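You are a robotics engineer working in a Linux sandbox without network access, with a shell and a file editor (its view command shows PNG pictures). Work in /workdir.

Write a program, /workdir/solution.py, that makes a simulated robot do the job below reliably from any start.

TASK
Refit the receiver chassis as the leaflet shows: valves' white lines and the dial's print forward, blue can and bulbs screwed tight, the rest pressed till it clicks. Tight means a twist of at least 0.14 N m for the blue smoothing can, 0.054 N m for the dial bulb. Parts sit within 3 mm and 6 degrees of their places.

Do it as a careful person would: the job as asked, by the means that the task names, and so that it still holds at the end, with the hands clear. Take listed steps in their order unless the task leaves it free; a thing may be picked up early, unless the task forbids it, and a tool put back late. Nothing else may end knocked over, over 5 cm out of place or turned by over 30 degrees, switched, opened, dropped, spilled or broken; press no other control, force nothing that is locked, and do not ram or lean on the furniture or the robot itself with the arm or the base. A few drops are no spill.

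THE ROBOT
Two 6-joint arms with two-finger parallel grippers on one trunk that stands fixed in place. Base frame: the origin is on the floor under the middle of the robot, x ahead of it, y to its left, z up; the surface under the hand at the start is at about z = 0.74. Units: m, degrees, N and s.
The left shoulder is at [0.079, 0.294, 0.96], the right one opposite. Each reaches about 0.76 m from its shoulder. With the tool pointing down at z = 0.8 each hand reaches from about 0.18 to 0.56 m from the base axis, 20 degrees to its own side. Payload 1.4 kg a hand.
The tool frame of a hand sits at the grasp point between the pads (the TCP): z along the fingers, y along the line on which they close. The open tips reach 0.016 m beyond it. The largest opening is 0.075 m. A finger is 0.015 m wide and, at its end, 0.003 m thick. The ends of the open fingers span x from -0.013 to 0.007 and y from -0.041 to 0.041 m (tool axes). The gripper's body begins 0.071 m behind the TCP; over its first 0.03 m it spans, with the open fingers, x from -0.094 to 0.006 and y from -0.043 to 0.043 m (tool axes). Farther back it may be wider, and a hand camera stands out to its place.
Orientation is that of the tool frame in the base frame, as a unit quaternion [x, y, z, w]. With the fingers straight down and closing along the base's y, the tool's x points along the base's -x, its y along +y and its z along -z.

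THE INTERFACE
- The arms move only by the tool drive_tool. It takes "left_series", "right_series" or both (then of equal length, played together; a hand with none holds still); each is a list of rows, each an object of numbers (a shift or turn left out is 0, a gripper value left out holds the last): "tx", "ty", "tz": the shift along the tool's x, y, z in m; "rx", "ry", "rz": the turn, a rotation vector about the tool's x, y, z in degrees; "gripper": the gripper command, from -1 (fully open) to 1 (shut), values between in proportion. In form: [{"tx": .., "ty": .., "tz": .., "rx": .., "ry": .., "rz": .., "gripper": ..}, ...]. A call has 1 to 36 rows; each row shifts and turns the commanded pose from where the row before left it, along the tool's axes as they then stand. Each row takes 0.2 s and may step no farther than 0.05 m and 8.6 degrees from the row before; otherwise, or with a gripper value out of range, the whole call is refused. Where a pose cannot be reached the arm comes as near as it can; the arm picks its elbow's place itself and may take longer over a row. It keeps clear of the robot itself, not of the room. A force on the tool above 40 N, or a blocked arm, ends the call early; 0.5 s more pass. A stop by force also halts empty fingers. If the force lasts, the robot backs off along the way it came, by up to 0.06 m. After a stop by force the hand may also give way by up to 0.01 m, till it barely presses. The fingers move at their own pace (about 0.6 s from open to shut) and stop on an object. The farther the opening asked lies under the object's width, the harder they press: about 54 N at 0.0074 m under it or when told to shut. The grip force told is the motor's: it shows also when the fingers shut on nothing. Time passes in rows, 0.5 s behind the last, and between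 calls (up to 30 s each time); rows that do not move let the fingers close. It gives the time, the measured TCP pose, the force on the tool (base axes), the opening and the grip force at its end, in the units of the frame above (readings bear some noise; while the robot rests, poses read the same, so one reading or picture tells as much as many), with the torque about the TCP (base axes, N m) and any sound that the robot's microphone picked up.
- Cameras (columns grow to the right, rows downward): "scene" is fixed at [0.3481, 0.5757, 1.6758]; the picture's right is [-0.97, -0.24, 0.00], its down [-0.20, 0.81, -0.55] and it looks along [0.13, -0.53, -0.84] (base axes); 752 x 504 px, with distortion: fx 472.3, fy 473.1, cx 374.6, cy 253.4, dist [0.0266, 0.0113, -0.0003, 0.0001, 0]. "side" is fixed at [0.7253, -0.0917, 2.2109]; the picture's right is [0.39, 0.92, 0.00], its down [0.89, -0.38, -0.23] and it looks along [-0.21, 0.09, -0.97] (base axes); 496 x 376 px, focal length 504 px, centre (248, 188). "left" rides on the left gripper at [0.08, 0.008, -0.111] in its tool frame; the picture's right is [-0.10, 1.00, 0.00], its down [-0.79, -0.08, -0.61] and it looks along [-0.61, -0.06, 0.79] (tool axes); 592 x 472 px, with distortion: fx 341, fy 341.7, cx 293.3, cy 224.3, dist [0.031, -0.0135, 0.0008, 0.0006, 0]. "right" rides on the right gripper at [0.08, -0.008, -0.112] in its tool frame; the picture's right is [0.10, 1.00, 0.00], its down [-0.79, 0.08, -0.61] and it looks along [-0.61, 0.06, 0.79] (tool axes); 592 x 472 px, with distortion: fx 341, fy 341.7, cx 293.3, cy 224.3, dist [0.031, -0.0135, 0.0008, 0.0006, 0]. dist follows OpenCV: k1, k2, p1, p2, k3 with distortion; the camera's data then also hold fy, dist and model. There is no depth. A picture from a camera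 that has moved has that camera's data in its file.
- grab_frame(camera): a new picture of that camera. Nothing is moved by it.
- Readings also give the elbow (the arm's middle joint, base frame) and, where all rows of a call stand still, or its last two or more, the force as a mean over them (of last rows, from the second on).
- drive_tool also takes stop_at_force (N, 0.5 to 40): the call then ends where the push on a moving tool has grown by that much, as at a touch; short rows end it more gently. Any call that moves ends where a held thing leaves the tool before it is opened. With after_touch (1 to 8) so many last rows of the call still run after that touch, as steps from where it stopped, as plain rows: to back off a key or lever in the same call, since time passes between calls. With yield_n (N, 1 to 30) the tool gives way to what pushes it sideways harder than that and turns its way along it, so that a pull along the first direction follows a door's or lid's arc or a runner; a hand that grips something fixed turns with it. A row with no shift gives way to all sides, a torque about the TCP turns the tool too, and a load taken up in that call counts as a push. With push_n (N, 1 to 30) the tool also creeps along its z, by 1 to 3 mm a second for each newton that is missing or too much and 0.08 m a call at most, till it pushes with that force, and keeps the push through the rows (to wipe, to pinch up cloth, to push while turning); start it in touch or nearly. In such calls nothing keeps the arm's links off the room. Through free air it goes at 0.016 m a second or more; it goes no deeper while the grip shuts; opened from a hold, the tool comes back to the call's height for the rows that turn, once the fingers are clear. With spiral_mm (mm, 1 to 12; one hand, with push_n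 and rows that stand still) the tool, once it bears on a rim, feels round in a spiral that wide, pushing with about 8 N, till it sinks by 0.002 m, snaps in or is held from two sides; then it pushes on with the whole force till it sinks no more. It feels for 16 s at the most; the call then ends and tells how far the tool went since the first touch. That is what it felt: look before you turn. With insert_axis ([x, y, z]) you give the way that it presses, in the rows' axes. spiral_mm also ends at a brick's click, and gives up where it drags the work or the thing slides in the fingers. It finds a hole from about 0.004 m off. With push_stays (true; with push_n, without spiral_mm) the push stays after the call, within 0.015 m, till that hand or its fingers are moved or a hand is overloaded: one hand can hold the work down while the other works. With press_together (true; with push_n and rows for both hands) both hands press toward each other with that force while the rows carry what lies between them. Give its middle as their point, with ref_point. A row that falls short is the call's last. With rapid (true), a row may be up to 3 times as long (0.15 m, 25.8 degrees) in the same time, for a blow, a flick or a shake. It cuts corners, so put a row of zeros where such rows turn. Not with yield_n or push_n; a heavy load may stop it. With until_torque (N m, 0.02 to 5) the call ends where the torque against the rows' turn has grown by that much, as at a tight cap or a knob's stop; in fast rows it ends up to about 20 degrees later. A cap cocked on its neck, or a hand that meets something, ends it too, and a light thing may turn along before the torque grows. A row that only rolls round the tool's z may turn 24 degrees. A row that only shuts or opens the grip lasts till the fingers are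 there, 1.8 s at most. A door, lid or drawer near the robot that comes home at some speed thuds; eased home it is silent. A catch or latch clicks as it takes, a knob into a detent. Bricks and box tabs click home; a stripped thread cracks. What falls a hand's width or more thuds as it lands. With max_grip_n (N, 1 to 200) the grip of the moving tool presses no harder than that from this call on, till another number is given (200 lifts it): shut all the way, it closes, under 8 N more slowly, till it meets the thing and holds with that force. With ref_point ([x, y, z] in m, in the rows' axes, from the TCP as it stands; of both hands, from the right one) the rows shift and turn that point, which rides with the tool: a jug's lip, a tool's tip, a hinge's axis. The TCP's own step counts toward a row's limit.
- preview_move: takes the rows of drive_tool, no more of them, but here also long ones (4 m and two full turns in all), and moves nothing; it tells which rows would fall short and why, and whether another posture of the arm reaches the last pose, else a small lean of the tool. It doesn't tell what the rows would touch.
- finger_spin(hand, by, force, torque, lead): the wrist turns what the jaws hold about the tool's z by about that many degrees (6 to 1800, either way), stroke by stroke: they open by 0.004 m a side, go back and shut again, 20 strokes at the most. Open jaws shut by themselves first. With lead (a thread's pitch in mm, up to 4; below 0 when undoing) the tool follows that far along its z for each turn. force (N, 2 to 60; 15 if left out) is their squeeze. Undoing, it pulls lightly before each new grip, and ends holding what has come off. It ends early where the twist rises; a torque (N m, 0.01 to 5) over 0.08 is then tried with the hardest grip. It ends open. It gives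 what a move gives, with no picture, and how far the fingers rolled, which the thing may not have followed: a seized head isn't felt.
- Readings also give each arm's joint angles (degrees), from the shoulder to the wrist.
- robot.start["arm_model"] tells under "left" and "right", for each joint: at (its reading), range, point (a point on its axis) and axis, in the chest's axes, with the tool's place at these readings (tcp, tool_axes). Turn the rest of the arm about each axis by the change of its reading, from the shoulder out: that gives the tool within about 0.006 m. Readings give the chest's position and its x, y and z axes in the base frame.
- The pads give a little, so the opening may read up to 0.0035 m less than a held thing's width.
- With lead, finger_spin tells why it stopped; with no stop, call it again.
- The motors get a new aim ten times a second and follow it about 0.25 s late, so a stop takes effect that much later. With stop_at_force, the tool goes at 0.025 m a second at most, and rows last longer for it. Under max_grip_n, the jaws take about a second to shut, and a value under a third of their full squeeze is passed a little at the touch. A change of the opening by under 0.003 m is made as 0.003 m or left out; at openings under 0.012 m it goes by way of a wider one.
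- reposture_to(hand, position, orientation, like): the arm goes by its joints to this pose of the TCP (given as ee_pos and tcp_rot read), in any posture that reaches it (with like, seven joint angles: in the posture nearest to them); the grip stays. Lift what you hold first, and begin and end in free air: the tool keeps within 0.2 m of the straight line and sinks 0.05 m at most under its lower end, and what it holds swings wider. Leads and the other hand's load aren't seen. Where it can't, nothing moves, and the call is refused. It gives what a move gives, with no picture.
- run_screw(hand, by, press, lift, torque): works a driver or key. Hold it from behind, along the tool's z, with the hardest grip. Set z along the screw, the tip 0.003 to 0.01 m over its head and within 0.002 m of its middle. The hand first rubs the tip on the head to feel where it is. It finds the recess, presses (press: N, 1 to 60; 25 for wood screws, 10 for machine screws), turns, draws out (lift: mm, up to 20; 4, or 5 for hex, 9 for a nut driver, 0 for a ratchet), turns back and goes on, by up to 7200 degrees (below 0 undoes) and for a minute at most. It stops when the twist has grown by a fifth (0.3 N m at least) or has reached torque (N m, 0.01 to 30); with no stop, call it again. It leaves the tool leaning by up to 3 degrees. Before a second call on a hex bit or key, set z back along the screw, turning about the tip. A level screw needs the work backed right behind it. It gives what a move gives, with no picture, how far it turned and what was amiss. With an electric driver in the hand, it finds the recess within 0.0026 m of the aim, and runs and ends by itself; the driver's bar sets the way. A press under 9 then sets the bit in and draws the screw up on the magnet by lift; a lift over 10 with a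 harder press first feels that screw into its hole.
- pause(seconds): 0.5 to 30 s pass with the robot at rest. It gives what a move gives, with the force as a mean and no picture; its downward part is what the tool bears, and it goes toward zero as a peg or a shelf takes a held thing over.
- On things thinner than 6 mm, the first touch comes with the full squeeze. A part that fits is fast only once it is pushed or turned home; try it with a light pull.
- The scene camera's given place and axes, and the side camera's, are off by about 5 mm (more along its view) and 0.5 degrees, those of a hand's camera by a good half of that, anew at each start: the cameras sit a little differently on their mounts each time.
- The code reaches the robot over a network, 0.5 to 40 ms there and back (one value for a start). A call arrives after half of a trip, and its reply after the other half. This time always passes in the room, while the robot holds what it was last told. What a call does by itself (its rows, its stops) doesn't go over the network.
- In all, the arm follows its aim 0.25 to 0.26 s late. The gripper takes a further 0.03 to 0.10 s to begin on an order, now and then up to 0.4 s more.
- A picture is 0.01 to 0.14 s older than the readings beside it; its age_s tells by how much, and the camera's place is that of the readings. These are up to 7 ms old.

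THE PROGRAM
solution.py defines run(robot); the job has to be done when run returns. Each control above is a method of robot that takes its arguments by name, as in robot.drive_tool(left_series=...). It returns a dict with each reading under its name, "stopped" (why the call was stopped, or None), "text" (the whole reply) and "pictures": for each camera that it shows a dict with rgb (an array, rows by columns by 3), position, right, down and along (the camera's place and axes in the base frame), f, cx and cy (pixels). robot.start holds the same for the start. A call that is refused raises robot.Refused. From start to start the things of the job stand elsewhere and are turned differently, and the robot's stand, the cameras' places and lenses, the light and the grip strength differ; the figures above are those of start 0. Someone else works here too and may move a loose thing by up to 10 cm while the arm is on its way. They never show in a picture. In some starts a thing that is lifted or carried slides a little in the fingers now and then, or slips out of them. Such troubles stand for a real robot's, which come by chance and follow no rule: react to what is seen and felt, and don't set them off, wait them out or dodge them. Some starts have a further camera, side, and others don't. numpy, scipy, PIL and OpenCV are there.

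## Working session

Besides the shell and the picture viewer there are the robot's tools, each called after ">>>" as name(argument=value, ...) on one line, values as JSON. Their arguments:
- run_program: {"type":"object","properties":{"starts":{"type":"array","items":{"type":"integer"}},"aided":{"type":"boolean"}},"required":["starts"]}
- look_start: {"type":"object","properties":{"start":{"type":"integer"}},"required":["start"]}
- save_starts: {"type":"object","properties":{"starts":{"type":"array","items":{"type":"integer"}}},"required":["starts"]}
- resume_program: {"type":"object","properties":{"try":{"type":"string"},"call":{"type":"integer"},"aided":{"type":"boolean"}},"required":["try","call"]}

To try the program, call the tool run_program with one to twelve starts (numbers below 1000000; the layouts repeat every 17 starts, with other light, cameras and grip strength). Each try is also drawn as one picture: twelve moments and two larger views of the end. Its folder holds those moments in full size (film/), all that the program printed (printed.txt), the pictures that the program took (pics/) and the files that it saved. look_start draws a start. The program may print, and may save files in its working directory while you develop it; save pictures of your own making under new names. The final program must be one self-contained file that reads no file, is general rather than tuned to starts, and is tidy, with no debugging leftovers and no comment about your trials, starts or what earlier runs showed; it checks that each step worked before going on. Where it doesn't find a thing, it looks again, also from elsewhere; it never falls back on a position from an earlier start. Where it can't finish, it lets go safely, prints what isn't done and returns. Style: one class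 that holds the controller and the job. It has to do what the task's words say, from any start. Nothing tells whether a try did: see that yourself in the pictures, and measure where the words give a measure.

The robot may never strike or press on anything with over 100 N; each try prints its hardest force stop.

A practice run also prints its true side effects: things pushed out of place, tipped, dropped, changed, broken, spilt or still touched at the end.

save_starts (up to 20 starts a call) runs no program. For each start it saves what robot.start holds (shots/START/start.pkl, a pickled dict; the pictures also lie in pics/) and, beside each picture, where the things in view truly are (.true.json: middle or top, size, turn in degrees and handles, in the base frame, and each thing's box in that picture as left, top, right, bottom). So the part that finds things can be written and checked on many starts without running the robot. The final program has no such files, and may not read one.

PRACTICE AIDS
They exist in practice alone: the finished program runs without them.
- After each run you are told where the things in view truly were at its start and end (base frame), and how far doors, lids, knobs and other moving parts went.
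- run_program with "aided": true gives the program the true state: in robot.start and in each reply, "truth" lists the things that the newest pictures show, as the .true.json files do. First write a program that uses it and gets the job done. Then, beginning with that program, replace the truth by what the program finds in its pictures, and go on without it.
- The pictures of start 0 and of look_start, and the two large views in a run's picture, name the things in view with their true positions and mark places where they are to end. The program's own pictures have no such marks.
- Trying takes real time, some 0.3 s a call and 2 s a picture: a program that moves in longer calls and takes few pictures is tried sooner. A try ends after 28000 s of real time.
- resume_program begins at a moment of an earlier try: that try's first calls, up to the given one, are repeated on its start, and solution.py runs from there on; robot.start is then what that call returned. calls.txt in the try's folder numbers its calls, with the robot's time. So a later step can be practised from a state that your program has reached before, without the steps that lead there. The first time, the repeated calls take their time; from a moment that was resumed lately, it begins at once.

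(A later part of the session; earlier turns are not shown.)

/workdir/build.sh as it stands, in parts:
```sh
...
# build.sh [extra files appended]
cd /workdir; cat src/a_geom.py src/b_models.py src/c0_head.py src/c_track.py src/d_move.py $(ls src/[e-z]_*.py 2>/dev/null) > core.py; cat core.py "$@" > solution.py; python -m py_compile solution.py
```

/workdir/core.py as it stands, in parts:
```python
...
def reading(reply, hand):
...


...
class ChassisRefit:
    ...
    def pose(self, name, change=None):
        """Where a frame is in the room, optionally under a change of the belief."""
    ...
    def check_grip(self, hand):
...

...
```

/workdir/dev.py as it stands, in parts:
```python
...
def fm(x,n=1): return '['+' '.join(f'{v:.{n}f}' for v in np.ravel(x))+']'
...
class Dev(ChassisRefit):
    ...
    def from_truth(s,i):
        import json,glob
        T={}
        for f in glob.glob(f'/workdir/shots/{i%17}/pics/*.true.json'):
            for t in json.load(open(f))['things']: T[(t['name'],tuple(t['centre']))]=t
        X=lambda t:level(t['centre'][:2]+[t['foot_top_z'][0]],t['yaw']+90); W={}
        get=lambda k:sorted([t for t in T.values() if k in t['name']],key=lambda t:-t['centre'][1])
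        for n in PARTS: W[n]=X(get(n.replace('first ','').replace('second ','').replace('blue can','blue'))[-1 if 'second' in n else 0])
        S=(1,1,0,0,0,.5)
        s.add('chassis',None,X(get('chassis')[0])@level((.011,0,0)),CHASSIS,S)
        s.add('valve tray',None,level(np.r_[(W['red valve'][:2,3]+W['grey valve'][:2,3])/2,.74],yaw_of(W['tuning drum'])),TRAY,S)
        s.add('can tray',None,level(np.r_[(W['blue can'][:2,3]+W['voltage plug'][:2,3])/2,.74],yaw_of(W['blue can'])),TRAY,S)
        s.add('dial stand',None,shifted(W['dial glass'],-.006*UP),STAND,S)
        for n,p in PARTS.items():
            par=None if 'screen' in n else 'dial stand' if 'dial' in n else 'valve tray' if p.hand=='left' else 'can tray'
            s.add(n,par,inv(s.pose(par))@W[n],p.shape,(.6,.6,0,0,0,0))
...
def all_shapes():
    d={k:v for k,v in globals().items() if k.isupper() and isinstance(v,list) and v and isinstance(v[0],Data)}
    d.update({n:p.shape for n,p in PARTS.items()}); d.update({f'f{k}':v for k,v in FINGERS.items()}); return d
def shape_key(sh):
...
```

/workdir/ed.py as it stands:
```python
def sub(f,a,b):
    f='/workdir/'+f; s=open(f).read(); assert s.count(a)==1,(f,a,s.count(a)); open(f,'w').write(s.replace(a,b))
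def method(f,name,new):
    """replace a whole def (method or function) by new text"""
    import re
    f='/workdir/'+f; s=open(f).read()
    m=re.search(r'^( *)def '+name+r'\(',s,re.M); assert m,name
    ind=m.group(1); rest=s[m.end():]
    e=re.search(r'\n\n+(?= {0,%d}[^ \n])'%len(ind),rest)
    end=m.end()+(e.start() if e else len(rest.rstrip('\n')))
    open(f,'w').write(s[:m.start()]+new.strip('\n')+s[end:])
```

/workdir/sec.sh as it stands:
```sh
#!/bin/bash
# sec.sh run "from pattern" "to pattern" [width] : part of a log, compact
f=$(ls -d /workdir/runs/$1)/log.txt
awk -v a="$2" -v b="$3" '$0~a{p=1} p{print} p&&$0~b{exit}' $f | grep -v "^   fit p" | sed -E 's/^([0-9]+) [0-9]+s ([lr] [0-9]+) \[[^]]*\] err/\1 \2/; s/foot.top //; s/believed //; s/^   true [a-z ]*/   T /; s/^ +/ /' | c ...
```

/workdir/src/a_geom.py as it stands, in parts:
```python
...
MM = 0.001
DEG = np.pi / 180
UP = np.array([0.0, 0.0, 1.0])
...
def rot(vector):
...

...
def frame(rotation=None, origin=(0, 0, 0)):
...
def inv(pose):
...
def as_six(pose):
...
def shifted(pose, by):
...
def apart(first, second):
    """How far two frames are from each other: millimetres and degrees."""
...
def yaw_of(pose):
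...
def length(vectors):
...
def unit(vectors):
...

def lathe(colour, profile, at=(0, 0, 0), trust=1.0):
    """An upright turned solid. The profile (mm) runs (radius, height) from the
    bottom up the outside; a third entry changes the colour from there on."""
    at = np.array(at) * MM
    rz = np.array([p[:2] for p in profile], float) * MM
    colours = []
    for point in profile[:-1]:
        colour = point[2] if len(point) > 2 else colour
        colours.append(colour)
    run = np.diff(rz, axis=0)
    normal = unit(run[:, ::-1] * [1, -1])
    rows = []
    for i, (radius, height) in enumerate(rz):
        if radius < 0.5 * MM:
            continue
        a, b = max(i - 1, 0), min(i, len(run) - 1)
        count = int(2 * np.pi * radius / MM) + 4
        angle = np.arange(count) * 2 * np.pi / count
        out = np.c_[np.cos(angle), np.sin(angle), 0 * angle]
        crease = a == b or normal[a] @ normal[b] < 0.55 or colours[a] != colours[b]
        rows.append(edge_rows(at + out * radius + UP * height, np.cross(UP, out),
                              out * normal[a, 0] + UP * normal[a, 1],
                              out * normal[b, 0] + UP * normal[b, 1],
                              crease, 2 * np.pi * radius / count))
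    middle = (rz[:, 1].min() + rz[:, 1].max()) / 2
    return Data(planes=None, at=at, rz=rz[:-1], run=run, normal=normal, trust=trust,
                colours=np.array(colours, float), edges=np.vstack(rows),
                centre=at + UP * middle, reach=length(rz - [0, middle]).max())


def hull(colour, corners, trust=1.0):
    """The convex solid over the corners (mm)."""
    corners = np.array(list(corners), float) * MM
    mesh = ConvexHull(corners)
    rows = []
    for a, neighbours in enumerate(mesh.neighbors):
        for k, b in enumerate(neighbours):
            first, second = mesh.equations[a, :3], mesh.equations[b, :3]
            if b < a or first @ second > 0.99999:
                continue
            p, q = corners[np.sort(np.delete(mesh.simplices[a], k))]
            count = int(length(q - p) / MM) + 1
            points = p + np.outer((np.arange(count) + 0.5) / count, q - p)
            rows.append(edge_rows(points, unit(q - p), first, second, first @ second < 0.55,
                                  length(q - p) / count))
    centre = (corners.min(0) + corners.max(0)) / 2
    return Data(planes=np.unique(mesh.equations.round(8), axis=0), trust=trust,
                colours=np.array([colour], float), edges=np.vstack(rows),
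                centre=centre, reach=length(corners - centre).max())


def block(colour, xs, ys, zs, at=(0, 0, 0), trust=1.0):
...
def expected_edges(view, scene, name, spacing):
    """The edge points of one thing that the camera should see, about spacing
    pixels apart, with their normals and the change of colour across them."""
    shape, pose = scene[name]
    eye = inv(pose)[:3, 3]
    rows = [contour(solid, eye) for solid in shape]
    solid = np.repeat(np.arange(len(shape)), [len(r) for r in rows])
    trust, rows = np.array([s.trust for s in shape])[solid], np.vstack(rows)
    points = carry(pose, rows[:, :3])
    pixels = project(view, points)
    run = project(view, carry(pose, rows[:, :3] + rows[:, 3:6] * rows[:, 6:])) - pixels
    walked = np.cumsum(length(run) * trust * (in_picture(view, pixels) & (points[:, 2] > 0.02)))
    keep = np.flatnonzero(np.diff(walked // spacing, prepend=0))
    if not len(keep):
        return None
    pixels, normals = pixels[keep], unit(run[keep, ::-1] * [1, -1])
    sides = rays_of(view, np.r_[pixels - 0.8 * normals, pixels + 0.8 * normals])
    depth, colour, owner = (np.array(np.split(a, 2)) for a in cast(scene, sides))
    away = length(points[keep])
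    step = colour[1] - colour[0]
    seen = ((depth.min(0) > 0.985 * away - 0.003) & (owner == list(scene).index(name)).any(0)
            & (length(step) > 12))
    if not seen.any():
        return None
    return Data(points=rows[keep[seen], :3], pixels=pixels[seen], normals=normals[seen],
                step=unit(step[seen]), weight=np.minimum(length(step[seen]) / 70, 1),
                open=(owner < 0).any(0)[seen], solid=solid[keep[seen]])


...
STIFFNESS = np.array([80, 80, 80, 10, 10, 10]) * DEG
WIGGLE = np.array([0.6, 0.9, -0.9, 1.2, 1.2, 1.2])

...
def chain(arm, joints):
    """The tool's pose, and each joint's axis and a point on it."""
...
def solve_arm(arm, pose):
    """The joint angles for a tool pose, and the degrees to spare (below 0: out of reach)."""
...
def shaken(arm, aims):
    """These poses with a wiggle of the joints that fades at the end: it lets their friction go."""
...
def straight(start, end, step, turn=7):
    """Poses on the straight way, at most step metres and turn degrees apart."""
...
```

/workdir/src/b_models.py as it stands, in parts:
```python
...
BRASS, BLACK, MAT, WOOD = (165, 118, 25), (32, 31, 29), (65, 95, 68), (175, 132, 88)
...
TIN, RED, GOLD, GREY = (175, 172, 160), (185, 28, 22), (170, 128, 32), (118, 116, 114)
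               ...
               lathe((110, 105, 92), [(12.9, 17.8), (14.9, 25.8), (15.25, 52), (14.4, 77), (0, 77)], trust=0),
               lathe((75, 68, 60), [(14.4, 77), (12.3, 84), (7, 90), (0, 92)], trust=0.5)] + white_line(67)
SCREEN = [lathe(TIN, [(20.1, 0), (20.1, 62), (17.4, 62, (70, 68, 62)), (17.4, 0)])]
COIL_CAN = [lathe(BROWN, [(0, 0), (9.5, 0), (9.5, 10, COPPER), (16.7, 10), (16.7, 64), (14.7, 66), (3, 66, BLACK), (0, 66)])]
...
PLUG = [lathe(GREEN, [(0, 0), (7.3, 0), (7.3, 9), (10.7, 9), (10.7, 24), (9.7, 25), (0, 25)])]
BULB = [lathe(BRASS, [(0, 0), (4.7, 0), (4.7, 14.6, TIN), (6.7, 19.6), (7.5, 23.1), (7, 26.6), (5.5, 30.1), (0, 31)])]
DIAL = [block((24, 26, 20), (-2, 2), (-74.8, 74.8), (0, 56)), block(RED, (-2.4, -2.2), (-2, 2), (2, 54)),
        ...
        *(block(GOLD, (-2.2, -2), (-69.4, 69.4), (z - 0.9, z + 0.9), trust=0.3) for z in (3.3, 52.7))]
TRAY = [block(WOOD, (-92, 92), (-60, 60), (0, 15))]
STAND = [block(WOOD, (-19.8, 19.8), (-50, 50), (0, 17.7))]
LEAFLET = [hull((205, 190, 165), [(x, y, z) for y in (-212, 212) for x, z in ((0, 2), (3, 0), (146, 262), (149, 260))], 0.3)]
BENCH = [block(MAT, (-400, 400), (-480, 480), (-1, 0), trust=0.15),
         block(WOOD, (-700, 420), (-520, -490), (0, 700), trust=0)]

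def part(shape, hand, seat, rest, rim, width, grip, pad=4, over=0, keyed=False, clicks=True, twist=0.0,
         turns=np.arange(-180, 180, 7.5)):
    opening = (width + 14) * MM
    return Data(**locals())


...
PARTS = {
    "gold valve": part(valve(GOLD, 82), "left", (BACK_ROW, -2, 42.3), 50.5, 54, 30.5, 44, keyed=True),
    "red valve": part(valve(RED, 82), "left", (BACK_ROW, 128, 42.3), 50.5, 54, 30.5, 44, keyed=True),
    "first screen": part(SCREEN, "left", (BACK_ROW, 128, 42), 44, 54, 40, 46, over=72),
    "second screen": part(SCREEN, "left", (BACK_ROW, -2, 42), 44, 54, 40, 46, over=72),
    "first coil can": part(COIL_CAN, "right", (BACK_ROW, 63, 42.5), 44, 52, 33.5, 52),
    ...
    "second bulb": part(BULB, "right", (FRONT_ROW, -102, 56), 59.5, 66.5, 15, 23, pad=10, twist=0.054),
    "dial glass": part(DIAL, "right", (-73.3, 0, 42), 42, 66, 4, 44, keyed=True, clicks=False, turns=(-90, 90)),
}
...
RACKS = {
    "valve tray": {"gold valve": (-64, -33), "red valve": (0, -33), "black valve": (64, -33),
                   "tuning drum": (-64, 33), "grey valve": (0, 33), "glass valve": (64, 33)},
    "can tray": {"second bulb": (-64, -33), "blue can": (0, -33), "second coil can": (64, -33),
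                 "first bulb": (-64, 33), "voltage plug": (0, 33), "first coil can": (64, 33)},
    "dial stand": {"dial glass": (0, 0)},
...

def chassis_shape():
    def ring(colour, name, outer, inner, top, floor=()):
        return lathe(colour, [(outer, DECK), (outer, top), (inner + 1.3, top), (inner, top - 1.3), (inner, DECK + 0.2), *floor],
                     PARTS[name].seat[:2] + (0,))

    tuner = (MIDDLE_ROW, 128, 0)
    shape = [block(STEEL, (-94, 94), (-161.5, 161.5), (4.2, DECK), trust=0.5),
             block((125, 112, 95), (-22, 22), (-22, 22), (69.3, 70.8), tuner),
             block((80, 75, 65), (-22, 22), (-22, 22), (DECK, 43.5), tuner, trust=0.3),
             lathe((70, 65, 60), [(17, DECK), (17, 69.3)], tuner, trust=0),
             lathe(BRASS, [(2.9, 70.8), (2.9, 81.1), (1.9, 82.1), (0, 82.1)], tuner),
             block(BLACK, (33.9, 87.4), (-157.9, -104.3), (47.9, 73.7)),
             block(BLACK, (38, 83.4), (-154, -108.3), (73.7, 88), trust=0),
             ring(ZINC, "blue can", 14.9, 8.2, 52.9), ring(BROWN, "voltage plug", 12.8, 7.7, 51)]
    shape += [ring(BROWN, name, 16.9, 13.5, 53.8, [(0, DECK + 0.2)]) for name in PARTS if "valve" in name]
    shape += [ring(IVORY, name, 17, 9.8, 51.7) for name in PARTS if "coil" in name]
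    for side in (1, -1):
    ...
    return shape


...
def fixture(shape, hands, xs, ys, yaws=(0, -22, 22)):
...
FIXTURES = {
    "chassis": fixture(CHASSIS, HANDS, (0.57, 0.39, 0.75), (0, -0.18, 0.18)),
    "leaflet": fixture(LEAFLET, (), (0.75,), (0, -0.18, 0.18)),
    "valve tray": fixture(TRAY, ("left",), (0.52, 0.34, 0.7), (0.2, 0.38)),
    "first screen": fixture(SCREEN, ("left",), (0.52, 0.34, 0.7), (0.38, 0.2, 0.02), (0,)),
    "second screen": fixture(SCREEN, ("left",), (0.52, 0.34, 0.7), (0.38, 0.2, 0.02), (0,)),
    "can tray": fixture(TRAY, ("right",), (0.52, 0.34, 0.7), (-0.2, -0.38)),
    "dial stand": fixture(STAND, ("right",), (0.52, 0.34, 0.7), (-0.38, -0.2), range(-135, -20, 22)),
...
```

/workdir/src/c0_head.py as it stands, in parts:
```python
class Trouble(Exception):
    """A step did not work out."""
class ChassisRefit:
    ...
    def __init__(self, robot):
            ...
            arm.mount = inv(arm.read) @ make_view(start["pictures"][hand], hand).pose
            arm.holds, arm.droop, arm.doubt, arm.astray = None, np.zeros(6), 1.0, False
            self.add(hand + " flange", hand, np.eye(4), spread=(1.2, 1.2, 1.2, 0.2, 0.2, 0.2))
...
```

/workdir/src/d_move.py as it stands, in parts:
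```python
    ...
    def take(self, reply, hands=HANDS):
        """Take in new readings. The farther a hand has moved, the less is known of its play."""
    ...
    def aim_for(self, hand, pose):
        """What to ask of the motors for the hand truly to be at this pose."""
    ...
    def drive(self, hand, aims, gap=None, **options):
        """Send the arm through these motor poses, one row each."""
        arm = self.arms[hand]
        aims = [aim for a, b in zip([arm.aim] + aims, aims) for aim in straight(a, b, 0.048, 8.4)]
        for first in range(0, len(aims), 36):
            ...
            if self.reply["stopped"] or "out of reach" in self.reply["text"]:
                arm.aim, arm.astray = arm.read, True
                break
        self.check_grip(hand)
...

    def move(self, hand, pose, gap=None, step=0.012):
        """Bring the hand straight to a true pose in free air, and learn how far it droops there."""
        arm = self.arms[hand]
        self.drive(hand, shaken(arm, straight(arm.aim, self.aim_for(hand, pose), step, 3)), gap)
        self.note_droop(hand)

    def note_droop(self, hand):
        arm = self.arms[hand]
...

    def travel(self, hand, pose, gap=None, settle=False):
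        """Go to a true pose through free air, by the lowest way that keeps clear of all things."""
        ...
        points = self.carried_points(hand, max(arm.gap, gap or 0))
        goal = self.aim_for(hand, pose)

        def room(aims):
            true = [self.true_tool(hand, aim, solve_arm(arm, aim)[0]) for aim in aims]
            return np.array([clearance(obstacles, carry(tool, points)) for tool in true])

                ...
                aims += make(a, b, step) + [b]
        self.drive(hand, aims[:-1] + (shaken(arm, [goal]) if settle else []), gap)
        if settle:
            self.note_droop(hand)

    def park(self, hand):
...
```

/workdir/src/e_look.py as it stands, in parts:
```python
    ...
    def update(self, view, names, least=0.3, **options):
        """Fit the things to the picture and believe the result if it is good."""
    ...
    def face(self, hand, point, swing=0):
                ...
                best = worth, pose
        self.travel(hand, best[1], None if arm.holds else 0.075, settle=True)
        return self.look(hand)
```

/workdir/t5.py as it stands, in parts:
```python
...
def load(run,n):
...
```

View /workdir/v/m1.png

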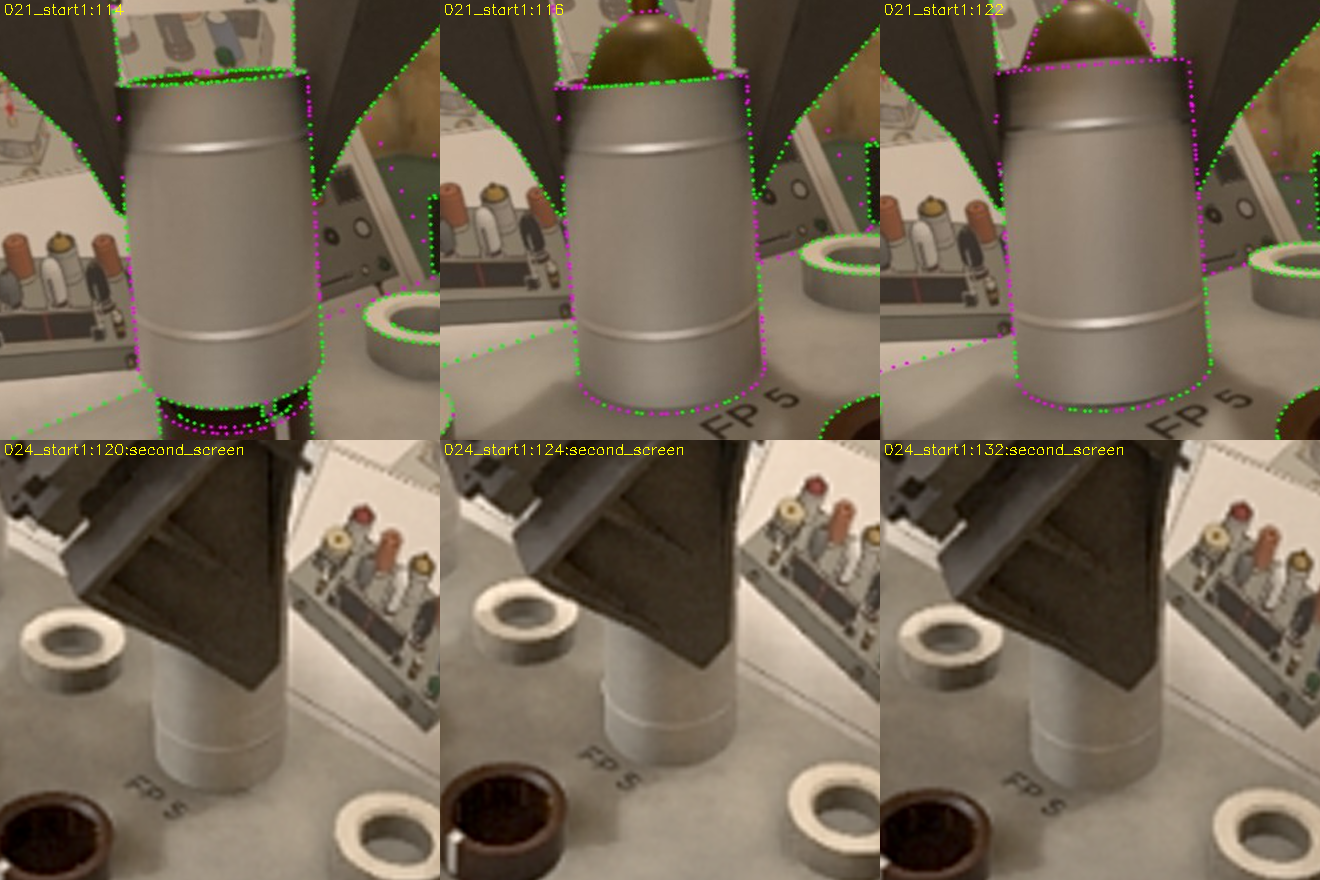

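```bash
cd /workdir && cp -r src src_021 && python - <<'EOF'
from ed import *
f='src/a_geom.py'
sub(f,'''def lathe(colour, profile, at=(0, 0, 0), trust=1.0):
    """An upright turned solid. The profile (mm) runs (radius, height) from the
    bottom up the outside; a third entry changes the colour from there on."""''','''def lathe(colour, profile, at=(0, 0, 0), trust=1.0, shiny=False):
    """An upright turned solid. The profile (mm) runs (radius, height) from the
    bottom up the outside; a third entry changes the colour from there on. A
    shiny solid may look lighter or darker than what lies behind it."""''')
sub(f,'normal=normal, trust=trust,\n','normal=normal, trust=trust, shiny=shiny,\n')
sub(f,'axis=0), trust=trust,\n','axis=0), trust=trust, shiny=False,\n')
sub(f,'''    seen = ((depth.min(0) > 0.985 * away - 0.003) & (owner == list(scene).index(name)).any(0)
            & (length(step) > 12))
''','''    shiny = np.array([s.shiny for s in shape])[solid[keep]] & (owner[0] != owner[1])
    weight = np.clip(length(step) / 70, 0.5 * shiny, 1)
    seen = (depth.min(0) > 0.985 * away - 0.003) & (owner == list(scene).index(name)).any(0) & (weight > 0.17)
''')
sub(f,'''                step=unit(step[seen]), weight=np.minimum(length(step[seen]) / 70, 1),
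                open=(owner < 0).any(0)[seen], solid=solid[keep[seen]])''','''                step=unit(step[seen]), weight=weight[seen], open=((owner < 0).any(0) | shiny)[seen])''')
method(f,'bent','''
def bent(arm, aim, by=0):
    """The pose that results when the joints are turned on from this one, within their ranges."""
    joints = np.clip(solve_arm(arm, aim)[0] + by, arm.range[:, 0] + 0.3, arm.range[:, 1] - 0.3)
    joints[2] = max(joints[2], STRETCHED)
    return chain(arm, joints)[0]
''')
sub(f,'WIGGLE = ','STRETCHED = 20  # the least angle asked of an elbow\nWIGGLE = ')
method(f,'raised','''
def eased(arm, pose, point, spare):
    """The pose, leaning out or in about a point as far as it takes to have that much reach to spare."""
    axis, best = unit(np.cross(pose[:3, 3] - arm.points[0], UP)), (-np.inf, pose)
    for lean in sorted(np.arange(-45, 45, 0.5), key=abs):
        leant = frame(rot(axis * lean * DEG), point) @ shifted(pose, -point)
        best = max(best, (solve_arm(arm, leant)[1], leant), key=lambda tried: tried[0])
        if best[0] >= spare:
            break
    return best[1]


def raised(arm, pose, height):
    """The pose lifted to a height, leaning as the reach there demands."""
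    lifted = shifted(pose, UP * (height - pose[2, 3]))
    return eased(arm, lifted, lifted[:3, 3], 3)
''')
f='src/b_models.py'
sub(f,'(0, 92)], trust=0.5)]','(0, 92)], trust=0.5, shiny=True)]')
sub(f,'(17.4, 0)])]','(17.4, 0)], shiny=True)]')
sub(f,'BULB = [lathe(BRASS, [(0, 0), (4.7, 0), (4.7, 14.6, TIN), (6.7, 19.6), (7.5, 23.1), (7, 26.6), (5.5, 30.1), (0, 31)])]',
 'BULB = [lathe(BRASS, [(0, 0), (4.7, 0), (4.7, 14.6), (0, 14.6)]),\n        lathe((195, 190, 175), [(4.7, 14.6), (6.7, 19.6), (7.5, 23.1), (7, 26.6), (5.5, 30.1), (3.5, 30.9), (0, 31)], shiny=True)]')
sub(f,'TRAY = [block(WOOD, (-92, 92), (-60, 60), (0, 15))]\n','')
sub(f,'(-520, -490)','(-520, -472)')
sub(f,'''         turns=np.arange(-180, 180, 7.5)):
    opening = (width + 14) * MM''','''         turns=np.arange(-180, 180, 7.5), skews=(0,)):
    opening = max(width + 14, 28) * MM''')
sub(f,'turns=(-90, 90)),','turns=(-90, 90),\n                       skews=range(-20, 21, 4)),')
sub(f,'def chassis_shape():','''def tray_shape(rack):
    shape = [block(WOOD, (-92, 92), (-60, 60), (0, 15))]
    for name, hole in RACKS[rack].items():
        radius = PARTS[name].shape[0].rz[1, 0] / MM + 1
        shape.append(lathe((110, 78, 45), [(radius, 15.1), (0, 15.1)], hole + (0,), trust=0.7))
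    return shape


def chassis_shape():''')
sub(f,'"valve tray": fixture(TRAY,','"valve tray": fixture(tray_shape("valve tray"),')
sub(f,'"can tray": fixture(TRAY,','"can tray": fixture(tray_shape("can tray"),')
sub('dev.py',"yaw_of(W['tuning drum'])),TRAY,S)","yaw_of(W['tuning drum'])),FIXTURES['valve tray'].shape,S)")
sub('dev.py',"yaw_of(W['blue can'])),TRAY,S)","yaw_of(W['blue can'])),FIXTURES['can tray'].shape,S)")
sub('dev.py',"d.update({n:p.shape for n,p in PARTS.items()});","d.update({n:p.shape for n,p in {**FIXTURES,**PARTS}.items()}); d['TRAY']=d['can tray'][:1];")
sub('src/c0_head.py','arm.holds, arm.droop, arm.doubt, arm.astray = None, np.zeros(6), 1.0, False','arm.holds, arm.droop, arm.doubt = None, np.zeros(6), 1.0')
f='src/d_move.py'
sub(f,'aims = [aim for a, b in zip([arm.aim] + aims, aims) for aim in straight(a, b, 0.048, 8.4)]','''for _ in range(2):
            aims = [bent(arm, aim) for aim in aims]
            aims = [aim for a, b in zip([arm.aim] + aims, aims) for aim in straight(a, b, 0.048, 8.4)]''')
sub(f,'''                arm.aim, arm.astray = arm.read, True
''','''                self.hold_still(hand)
''')
sub(f,'''    def move(self, hand, pose, gap=None, step=0.012):''','''    def hold_still(self, hand):
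        """After a call that was cut short, give the arm a known command again: where it is."""
        arm = self.arms[hand]
        arm.aim = bent(arm, arm.read)
        with suppress(self.robot.Refused):
            self.take(self.robot.reposture_to(
                hand=hand, position=arm.aim[:3, 3].tolist(), like=list(self.reply[hand + "_joint angles"]),
                orientation=Rotation.from_matrix(arm.aim[:3, :3]).as_quat().tolist()), [hand])

    def move(self, hand, pose, gap=None, step=0.012):''')
sub(f,'''                self.hold_still(hand)
                break
        self.check_grip(hand)
        return self.reply''','''                self.hold_still(hand)
                break
        self.check_grip(hand)
        return arm.aim is aims[-1]''')
sub(f,'"""Send the arm through these motor poses, one row each."""','"""Send the arm through these motor poses, one row each; False if it is stopped on the way."""')
method(f,'move','''
    def move(self, hand, pose, gap=None, step=0.012):
        """Bring the hand straight to a true pose in free air."""
        arm, aim = self.arms[hand], self.aim_for(hand, pose)
        foot = aim @ self.nodes[arm.holds].local if arm.holds else aim
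        self.settle(hand, straight(arm.aim, eased(arm, aim, foot[:3, 3], 1.2), step, 3), gap)
''')
method(f,'note_droop','''
    def settle(self, hand, aims, gap=None, before=()):
        """Go through these motor poses to rest in free air, and learn how far the arm droops there."""
        arm = self.arms[hand]
        if not self.drive(hand, [*before, *shaken(arm, aims)], gap):
            raise Trouble(f"the {hand} arm was stopped on its way")
        if apart(arm.read, arm.aim)[0] < 14:
            arm.droop = arm.droop + arm.doubt * (as_six(inv(arm.read) @ arm.aim) - arm.droop)
            arm.doubt = 0.5
''')
sub(f,'def travel(self, hand, pose, gap=None, settle=False):','def travel(self, hand, pose, gap=None):')
sub(f,'''        goal = self.aim_for(hand, pose)

''','''        goal = self.aim_for(hand, pose)
        goal = raised(arm, goal, goal[2, 3])

''')
sub(f,'''        self.drive(hand, aims[:-1] + (shaken(arm, [goal]) if settle else []), gap)
        if settle:
            self.note_droop(hand)
''','''        self.settle(hand, [goal], gap, aims[:-1])
''')
sub('src/e_look.py',', settle=True)',')')
EOF
cat > /tmp/mv.py <<'EOF'
import pickle,glob,numpy as np
from types import SimpleNamespace as Data
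for run in sorted(glob.glob('/workdir/runs/021*')):
    D=[]
    for f in sorted(glob.glob(run+'/my/p*.pkl')):
        d=pickle.load(open(f,'rb')); c=d['cam']
        if c in('left','right'): D.append((np.linalg.norm(d['state']['arms'][c].read[:3,3]-d['state']['reply'][c+'_ee_pos'])*1000,int(f[-7:-4])))
    a=np.array(D); print(run[-6:],np.round(np.percentile(a[:,0],[50,90,97]),2),[(int(n),round(float(x),1)) for x,n in D if x>.8])
EOF
python /tmp/mv.py; ./sec.sh 021_start4 "=== pick second bulb" "=== screw" 120 | tail -42
```

```text
start0 [1.41 2.07 2.42] [(8, 0.8), (10, 1.2), (13, 1.6), (15, 1.2), (21, 2.8), (23, 2.7), (25, 2.7), (27, 2.4), (29, 2.8), (32, 2.6), (34, 1.5), (36, 1.7), (38, 1.6), (40, 1.5), (42, 1.6), (44, 1.6), (46, 1.7), (50, 1.5), (53, 1.8), (55, 1.0), (57, 1.3), (59, 1.4), (62, 1.0), (64, 2.1), (66, 1.8), (68, 1.4), (70, 1.5), (72, 1.5), (74, 1.7), (78, 1.5), (81, 1.9), (83, 0.8), (88, 0.9), (90, 1.7), (92, 1.9), (94, 1.9), (96, 2.1), (100, 1.6), (103, 1.8), (105, 1.7), (107, 1.6), (110, 1.7), (112, 1.7), (119, 1.4), (121, 1.5), (123, 1.2), (126, 1.6), (129, 1.4), (136, 1.3), (138, 1.0), (140, 1.2), (142, 1.1), (145, 1.1), (147, 1.5), (149, 1.3), (152, 1.4), (154, 1.2), (156, 1.3), (158, 1.3), (160, 1.1), (162, 1.3), (166, 1.1), (169, 1.4), (172, 1.2), (174, 1.5), (176, 1.2), (179, 1.2), (181, 2.2), (183, 2.4), (185, 2.2), (187, 2.2), (189, 2.1), (191, 2.0), (193, 2.2), (197, 2.2), (200, 2.3), (202, 1.0), (204, 2.2), (206, 2.3), (209, 2.1), (211, 1.3), (213, 1.6), (215, 1.7), (219, 1.5), (222, 1.6), (224, 1.4), (226, 1.5), (228, 1.5), (230, 1.5), (233, 1.4), (235, 1.5), (237, 1.3), (239, 1.7), (241, 1.5), (243, 1.6), (245, 1.3), (247, 1.5), (251, 1.4), (254, 1.8), (264, 0.9), (266, 1.5), (268, 1.2), (270, 1.3), (272, 1.4), (274, 1.4), (279, 1.2), (285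, 1.2), (291, 1.4), (297, 1.4), (303, 1.5), (309, 1.0), (314, 1.5), (320, 1.4), (326, 1.1), (332, 1.2), (337, 1.3), (345, 1.1), (353, 0.9), (361, 1.5), (369, 1.4), (380, 0.9), (387, 1.0), (389, 1.2), (391, 1.0), (393, 1.4), (397, 1.5), (400, 1.2), (426, 0.9), (428, 0.9), (430, 0.9), (433, 1.0), (435, 1.7), (437, 1.7), (439, 1.7), (441, 1.9), (446, 1.8), (452, 1.6), (460, 1.5), (468, 1.6), (476, 1.5), (484, 1.0), (492, 0.8), (496, 1.0)]
start1 [1.21 1.82 2.25] [(10, 1.0), (13, 1.2), (15, 1.0), (21, 2.2), (23, 2.6), (25, 2.3), (27, 2.3), (30, 2.5), (32, 1.3), (34, 1.6), (36, 1.3), (38, 1.6), (40, 1.9), (44, 1.3), (47, 1.5), (49, 0.9), (51, 0.8), (53, 1.0), (56, 0.9), (58, 1.1), (60, 1.2), (62, 1.6), (64, 1.5), (66, 1.4), (68, 1.1), (72, 1.4), (75, 1.1), (84, 1.2), (86, 1.1), (88, 1.2), (90, 1.1), (92, 1.5), (96, 1.4), (99, 1.1), (101, 1.5), (103, 1.3), (105, 1.4), (108, 1.2), (110, 1.6), (112, 1.8), (114, 1.8), (116, 1.8), (122, 1.6), (129, 0.8), (131, 1.0), (138, 0.8), (140, 1.4), (144, 1.0), (146, 1.1), (158, 0.8), (163, 0.9), (171, 0.9), (180, 1.0), (182, 0.8), (186, 1.0), (191, 1.7), (193, 2.0), (195, 1.5), (197, 1.6), (199, 1.5), (201, 1.8), (203, 1.7), (207, 2.0), (210, 1.4), (212, 0.9), (214, 1.6), (216, 1.6), (218, 1.6), (221, 1.5), (225, 0.9), (227, 0.9), (229, 1.0), (236, 0.8), (238, 1.0), (240, 0.9), (243, 1.0), (247, 0.8), (249, 1.0), (256, 0.9), (266, 1.3), (268, 1.3), (270, 0.9), (272, 1.1), (274, 1.4), (279, 1.2), (285, 1.3), (290, 1.0), (295, 1.1), (300, 1.3), (306, 1.5), (311, 1.1), (317, 1.3), (323, 1.3), (328, 1.4), (336, 1.6), (344, 1.2), (352, 1.2), (360, 1.2), (366, 1.2), (376, 2.2), (378, 2.1), (380, 2.2), (382, 2.1), (384, 2.1), (386, 1.9), (388, 2.5), (391, 2.3), (394, 2.0), (420, 1.9), (422, 0.9), (425, 1.6), (427, 1.5), (429, 1.6), (431, 1.5), (433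, 1.7), (435, 1.5), (440, 1.5), (446, 1.3), (452, 1.3), (458, 1.8), (464, 1.5), (469, 1.7), (476, 1.5), (483, 1.5), (490, 1.8), (497, 1.4), (504, 1.5), (511, 1.8), (518, 1.7), (524, 1.2), (543, 1.5), (545, 1.0), (548, 1.6), (550, 1.4), (552, 1.3), (554, 1.7), (556, 1.5), (559, 1.6), (562, 1.7)]
start3 [1.04 1.52 1.8 ] [(10, 1.1), (17, 1.1), (19, 1.1), (21, 1.1), (28, 1.6), (30, 1.6), (32, 1.5), (36, 1.6), (39, 1.5), (43, 1.4), (45, 1.2), (47, 1.3), (50, 1.2), (52, 0.8), (54, 1.1), (56, 1.2), (58, 0.8), (62, 1.3), (65, 0.8), (67, 1.9), (69, 1.7), (71, 1.5), (74, 1.5), (76, 1.1), (78, 1.0), (80, 1.3), (82, 1.3), (86, 1.2), (89, 1.1), (91, 2.0), (93, 1.7), (95, 1.8), (97, 1.8), (100, 1.7), (102, 1.2), (104, 1.5), (106, 1.3), (108, 1.3), (112, 1.4), (115, 1.2), (118, 1.7), (120, 1.6), (123, 1.6), (125, 1.2), (127, 1.3), (129, 1.3), (131, 0.9), (133, 1.3), (135, 1.4), (137, 1.4), (139, 1.3), (142, 1.2), (144, 0.9), (146, 1.2), (149, 1.1), (151, 1.0), (153, 0.9), (155, 1.0), (157, 0.9), (159, 1.1), (161, 0.9), (163, 1.0), (165, 0.8), (168, 1.3), (170, 1.4), (172, 1.2), (174, 1.3), (176, 1.3), (178, 1.2), (182, 1.2), (185, 1.3), (190, 1.6), (192, 1.3), (194, 1.5), (197, 1.3), (199, 0.9), (201, 1.1), (203, 1.1), (205, 0.8), (217, 1.2), (220, 0.9), (222, 1.0), (224, 1.2), (226, 1.2), (228, 1.0), (230, 1.2), (232, 1.3), (236, 1.4), (239, 1.3), (241, 0.9), (243, 0.9), (245, 1.0), (248, 0.8), (254, 0.9), (258, 0.9), (270, 1.0), (272, 1.0), (275, 0.8), (277, 1.0), (279, 0.9), (286, 0.9), (292, 0.9), (298, 0.8), (309, 1.0), (337, 1.3), (345, 1.0), (353, 1.0), (369, 1.8), (377, 1.0), (379, 0.9), (384, 0.8), (390, 0.9), (393, 0.9), (412, 1.8), (414, 1.9), (416, 1.7), (418, 1.5), (420, 1.5), (422, 1.4), (424, 1.5), (427, 1.5), (430, 1.5), (432, 1.1), (434, 1.0), (436, 1.0), (438, 1.3), (440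, 1.0), (443, 1.2), (445, 1.0), (450, 0.9), (452, 1.5), (454, 0.9), (456, 0.9), (458, 1.0), (460, 1.1), (462, 1.2), (464, 1.0), (466, 0.9), (468, 1.0), (470, 1.1), (477, 0.9), (491, 1.3), (495, 0.9), (497, 1.0), (500, 1.1), (502, 1.4), (504, 0.8), (507, 0.9), (509, 1.0), (511, 1.0), (513, 0.9), (515, 1.1), (518, 1.1), (521, 1.0)]
start4 [1.25 2.22 3.07] [(10, 1.1), (13, 1.5), (15, 1.0), (19, 0.9), (21, 1.9), (23, 2.4), (25, 1.8), (27, 1.8), (29, 1.8), (32, 2.0), (34, 1.0), (36, 1.2), (38, 1.4), (40, 1.2), (42, 0.9), (44, 1.2), (46, 1.1), (50, 1.5), (53, 1.0), (57, 0.9), (62, 1.5), (64, 1.3), (66, 1.5), (68, 1.5), (70, 1.6), (72, 1.6), (76, 1.6), (79, 1.2), (88, 0.8), (90, 1.2), (92, 1.5), (94, 1.3), (96, 1.3), (98, 1.3), (102, 1.3), (105, 1.3), (107, 2.3), (109, 2.2), (111, 2.2), (113, 2.1), (116, 1.9), (118, 1.8), (120, 2.0), (122, 1.9), (124, 1.9), (127, 1.6), (130, 1.7), (133, 1.1), (148, 0.8), (152, 0.9), (155, 0.8), (158, 0.8), (183, 0.9), (201, 1.1), (203, 1.0), (205, 1.4), (208, 1.1), (210, 1.7), (212, 2.1), (214, 1.9), (216, 2.1), (218, 2.1), (220, 2.1), (222, 2.0), (226, 2.2), (229, 1.9), (231, 0.9), (233, 1.4), (235, 1.4), (238, 1.6), (240, 1.1), (242, 1.2), (244, 1.3), (246, 1.2), (248, 1.1), (250, 1.0), (254, 1.3), (257, 1.2), (259, 0.9), (261, 0.9), (264, 1.3), (266, 1.1), (268, 1.0), (270, 1.2), (272, 1.3), (274, 0.9), (278, 1.2), (281, 1.1), (291, 1.4), (293, 1.4), (295, 1.5), (297, 1.7), (299, 1.5), (301, 1.4), (303, 1.5), (308, 1.7), (314, 1.7), (320, 1.7), (326, 1.6), (332, 1.7), (341, 1.7), (351, 1.3), (363, 3.3), (365, 2.8), (367, 3.0), (369, 2.8), (371, 3.1), (373, 2.9), (375, 3.1), (377, 3.0), (379, 2.8), (381, 3.0), (383, 3.1), (385, 2.7), (387, 3.3), (391, 3.4), (394, 3.3), (410, 1.3), (412, 1.2), (414, 0.9), (416, 0.9), (418, 1.0), (424, 1.1), (443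, 1.8), (445, 1.3), (448, 2.1), (450, 1.7), (452, 2.3), (454, 2.1), (456, 2.2), (458, 1.7), (460, 1.8), (462, 1.9), (464, 2.3), (466, 2.0), (468, 1.6), (470, 1.9), (479, 2.0), (485, 2.0), (494, 1.9), (504, 2.1), (529, 1.7), (531, 1.4), (534, 1.2), (536, 1.4), (538, 1.3), (540, 1.5), (543, 1.6), (546, 1.2)]
 T [472 -98 841] [0.825, 0.856] yaw 121.0 tilt 1 | [472.1 -100.1 839.0] yaw 120.4 tilt 3.4 
444 l 17 z1020.7 [0.0 2.5 1.0 0.3 0.2 -0.2] F [-1 1 -0] [-0.01 0.01 0.01] gap 74.9 0.0  
 p445l off [-1.3 -2.7] h 84.7 tilt 3.6 ch 0.64 held 0.52 
 T [472 -98 841] [0.825, 0.856] yaw 121.0 tilt 1 | [473.0 -101.0 840.2] yaw 120.4 tilt 3.6 
446 l 10 z978.4 [2.8 3.3 3.0 0.3 -0.2 -0.1] F [2 -1 2] [0.05 0.06 0.06] gap 74.9 0.1  
447 r 8 z843.4 [-0.7 -2.3 1.6 -0.3 -0.2 0.0] F [1 0 -0] [0.03 0.01 0.02] gap 13.5 59.8  
 p448r off [1.1 1.0] h 71.1 tilt 0.2 ch 0.62 held 0.47 
 T [474 -94 827] [0.811, 0.844] yaw 120.0 tilt 4 | [474.6 -96.7 826.6] yaw 119.9 tilt 0.2 
449 r 7 z843.2 [0.1 -3.6 1.6 -0.3 -0.0 -0.1] F [-2 -0 0] [0.00 0.01 -0.03] gap 13.5 60.5  
 p450r off [1.6 0.8] h 70.8 tilt 0.1 ch 0.63 held 0.47 
 T [474 -94 827] [0.811, 0.843] yaw 120.0 tilt 5 | [475.1 -96.9 826.3] yaw 119.9 tilt 0.1 
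451 r 7 z842.0 [-0.7 -2.8 0.3 -0.3 -0.2 0.2] F [3 2 -0] [0.01 0.00 0.00] gap 13.5 59.9  
 p452r off [1.5 0.1] h 69.2 tilt 0.2 ch 0.63 held 0.50 
 T [474 -95 826] [0.809, 0.842] yaw 121.0 tilt 5 | [474.8 -97.6 824.7] yaw 120.2 tilt 0.2 
453 r 7 z842.4 [-0.2 -3.6 -0.3 -0.2 -0.3 -0.2] F [1 0 -1] [-0.01 0.00 -0.02] gap 13.5 59.6  
 p454r off [1.7 1.7] h 69.5 tilt 0.2 ch 0.63 held 0.50 
 T [474 -93 826] [0.81, 0.842] yaw 120.0 tilt 4 | [475.0 -96.1 825.0] yaw 119.8 tilt 0.2 
455 r 7 z842.3 [-0.3 -3.3 -0.7 -0.4 -0.2 0.0] F [1 0 -0] [-0.01 0.00 -0.02] gap 13.5 59.7  
 p456r off [1.6 1.3] h 69.5 tilt 0.1 ch 0.63 held 0.50 
 T [474 -93 826] [0.81, 0.842] yaw 121.0 tilt 4 | [475.0 -96.4 825.0] yaw 120.1 tilt 0.1 
457 r 15 z838.1 [5.4 -1.5 11.9 0.3 -2.0 0.2] F [1 0 4] [0.01 0.04 0.01] gap 13.5 59.7  
 p458r off [3.6 2.0] h 65.6 tilt 1.4 ch 0.64 held 0.50 
 T [476 -92 823] [0.806, 0.839] yaw 121.0 tilt 5 | [476.6 -95.6 821.1] yaw 120.2 tilt 1.4 
459 r 8 z842.2 [-0.9 -3.1 -0.9 -0.1 -0.2 -0.0] F [1 1 0] [-0.01 0.03 0.00] gap 13.5 60.3  
 p460r off [-1.6 -0.1] h 69.3 tilt 1.3 ch 0.60 held 0.48 
 T [471 -95 826] [0.81, 0.842] yaw 120.0 tilt 3 | [471.9 -98.1 824.8] yaw 119.9 tilt 1.3 
461 r 7 z843.4 [-1.4 -2.9 -0.9 -0.3 -0.1 0.0] F [3 2 -1] [0.02 0.01 0.00] gap 13.5 60.2  
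 p462r off [-0.9 -1.2] h 69.9 tilt 0.1 ch 0.63 held 0.48 
 T [472 -96 827] [0.811, 0.843] yaw 120.0 tilt 4 | [472.4 -98.9 825.4] yaw 119.9 tilt 0.1 
463 r 7 z845.1 [-0.1 -3.2 0.3 -0.3 -0.3 0.1] F [0 -0 0] [0.01 0.01 -0.02] gap 13.5 60.1  
 p464r off [-0.2 0.9] h 71.7 tilt 0.2 ch 0.62 held 0.49 
 T [473 -94 829] [0.813, 0.845] yaw 121.0 tilt 4 | [473.1 -96.9 827.2] yaw 120.3 tilt 0.2 
465 r 7 z843.0 [-0.3 -3.9 -1.1 -0.1 -0.3 -0.2] F [-6 -4 1] [0.01 -0.01 0.00] gap 13.5 60.1  
 p466r off [-0.5 0.3] h 69.8 tilt 0.2 ch 0.62 held 0.46 
 T [472 -95 827] [0.811, 0.843] yaw 120.0 tilt 4 | [472.8 -97.5 825.3] yaw 119.9 tilt 0.2 
467 r 7 z842.7 [0.3 -3.5 -1.7 -0.1 -0.1 0.1] F [1 0 0] [-0.04 0.01 0.01] gap 13.5 59.9  
 p468r off [-0.2 -0.5] h 69.2 tilt 0.3 ch 0.63 held 0.51 
 T [473 -96 826] [0.81, 0.843] yaw 121.0 tilt 4 | [473.2 -98.3 824.7] yaw 120.2 tilt 0.3 
469 r 15 z831.4 [2.3 0.1 3.6 0.9 -0.8 0.2] F [1 -0 1] [0.10 0.08 0.00] gap 13.5 59.6  
 p470r off [-1.8 1.8] h 57.9 tilt 1.5 ch 0.58 held 0.41 
 T [471 -93 815] [0.8, 0.831] yaw 120.0 tilt 1 | [471.8 -96.2 813.4] yaw 120.3 tilt 1.5 
=== screw second bulb (call 470)
```

```bash
cd /workdir && python - <<'EOF'
from t5 import *
import glob
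for run in sorted(glob.glob('/workdir/runs/021*'))[::3]:
    D={'left':[],'right':[]}
    for f in sorted(glob.glob(run+'/my/p*.pkl')):
        d=pickle.load(open(f,'rb')); c=d['cam']; p=d['pic']
        if c in D: D[c].append((reading(d['state']['reply'],c),frame(np.array([p['right'],p['down'],p['along']]).T,p['position'])))
    for h,L in D.items():
        A=np.vstack([np.hstack([r[:3,:3],np.eye(3)]) for r,v in L]); b=np.concatenate([v[:3,3]-r[:3,3] for r,v in L])
        x=np.linalg.lstsq(A,b,rcond=None)[0]; e=length((A@x-b).reshape(-1,3))*1000
        M=inv(L[0][0])@L[0][1]
        print(run[-6:],h,fm(x*1000),fm(np.percentile(e,[50,90,100]),2),'rot',fm(np.percentile([apart(r@M,v)[1] for r,v in L],[50,90,100]),2))
EOF
```

```text
start0 left [80.0 7.8 -111.5 -0.5 1.7 -1.1] [0.26 0.48 0.65] rot [0.09 0.14 0.19]
start0 right [80.1 -7.8 -111.5 0.8 0.8 -0.7] [0.27 0.41 0.51] rot [0.09 0.15 0.20]
start4 left [80.1 7.8 -111.4 -0.7 1.4 -0.9] [0.27 0.44 0.71] rot [0.12 0.18 0.24]
start4 right [80.1 -7.8 -111.5 0.6 0.8 -0.6] [0.25 0.44 0.60] rot [0.09 0.16 0.19]
```

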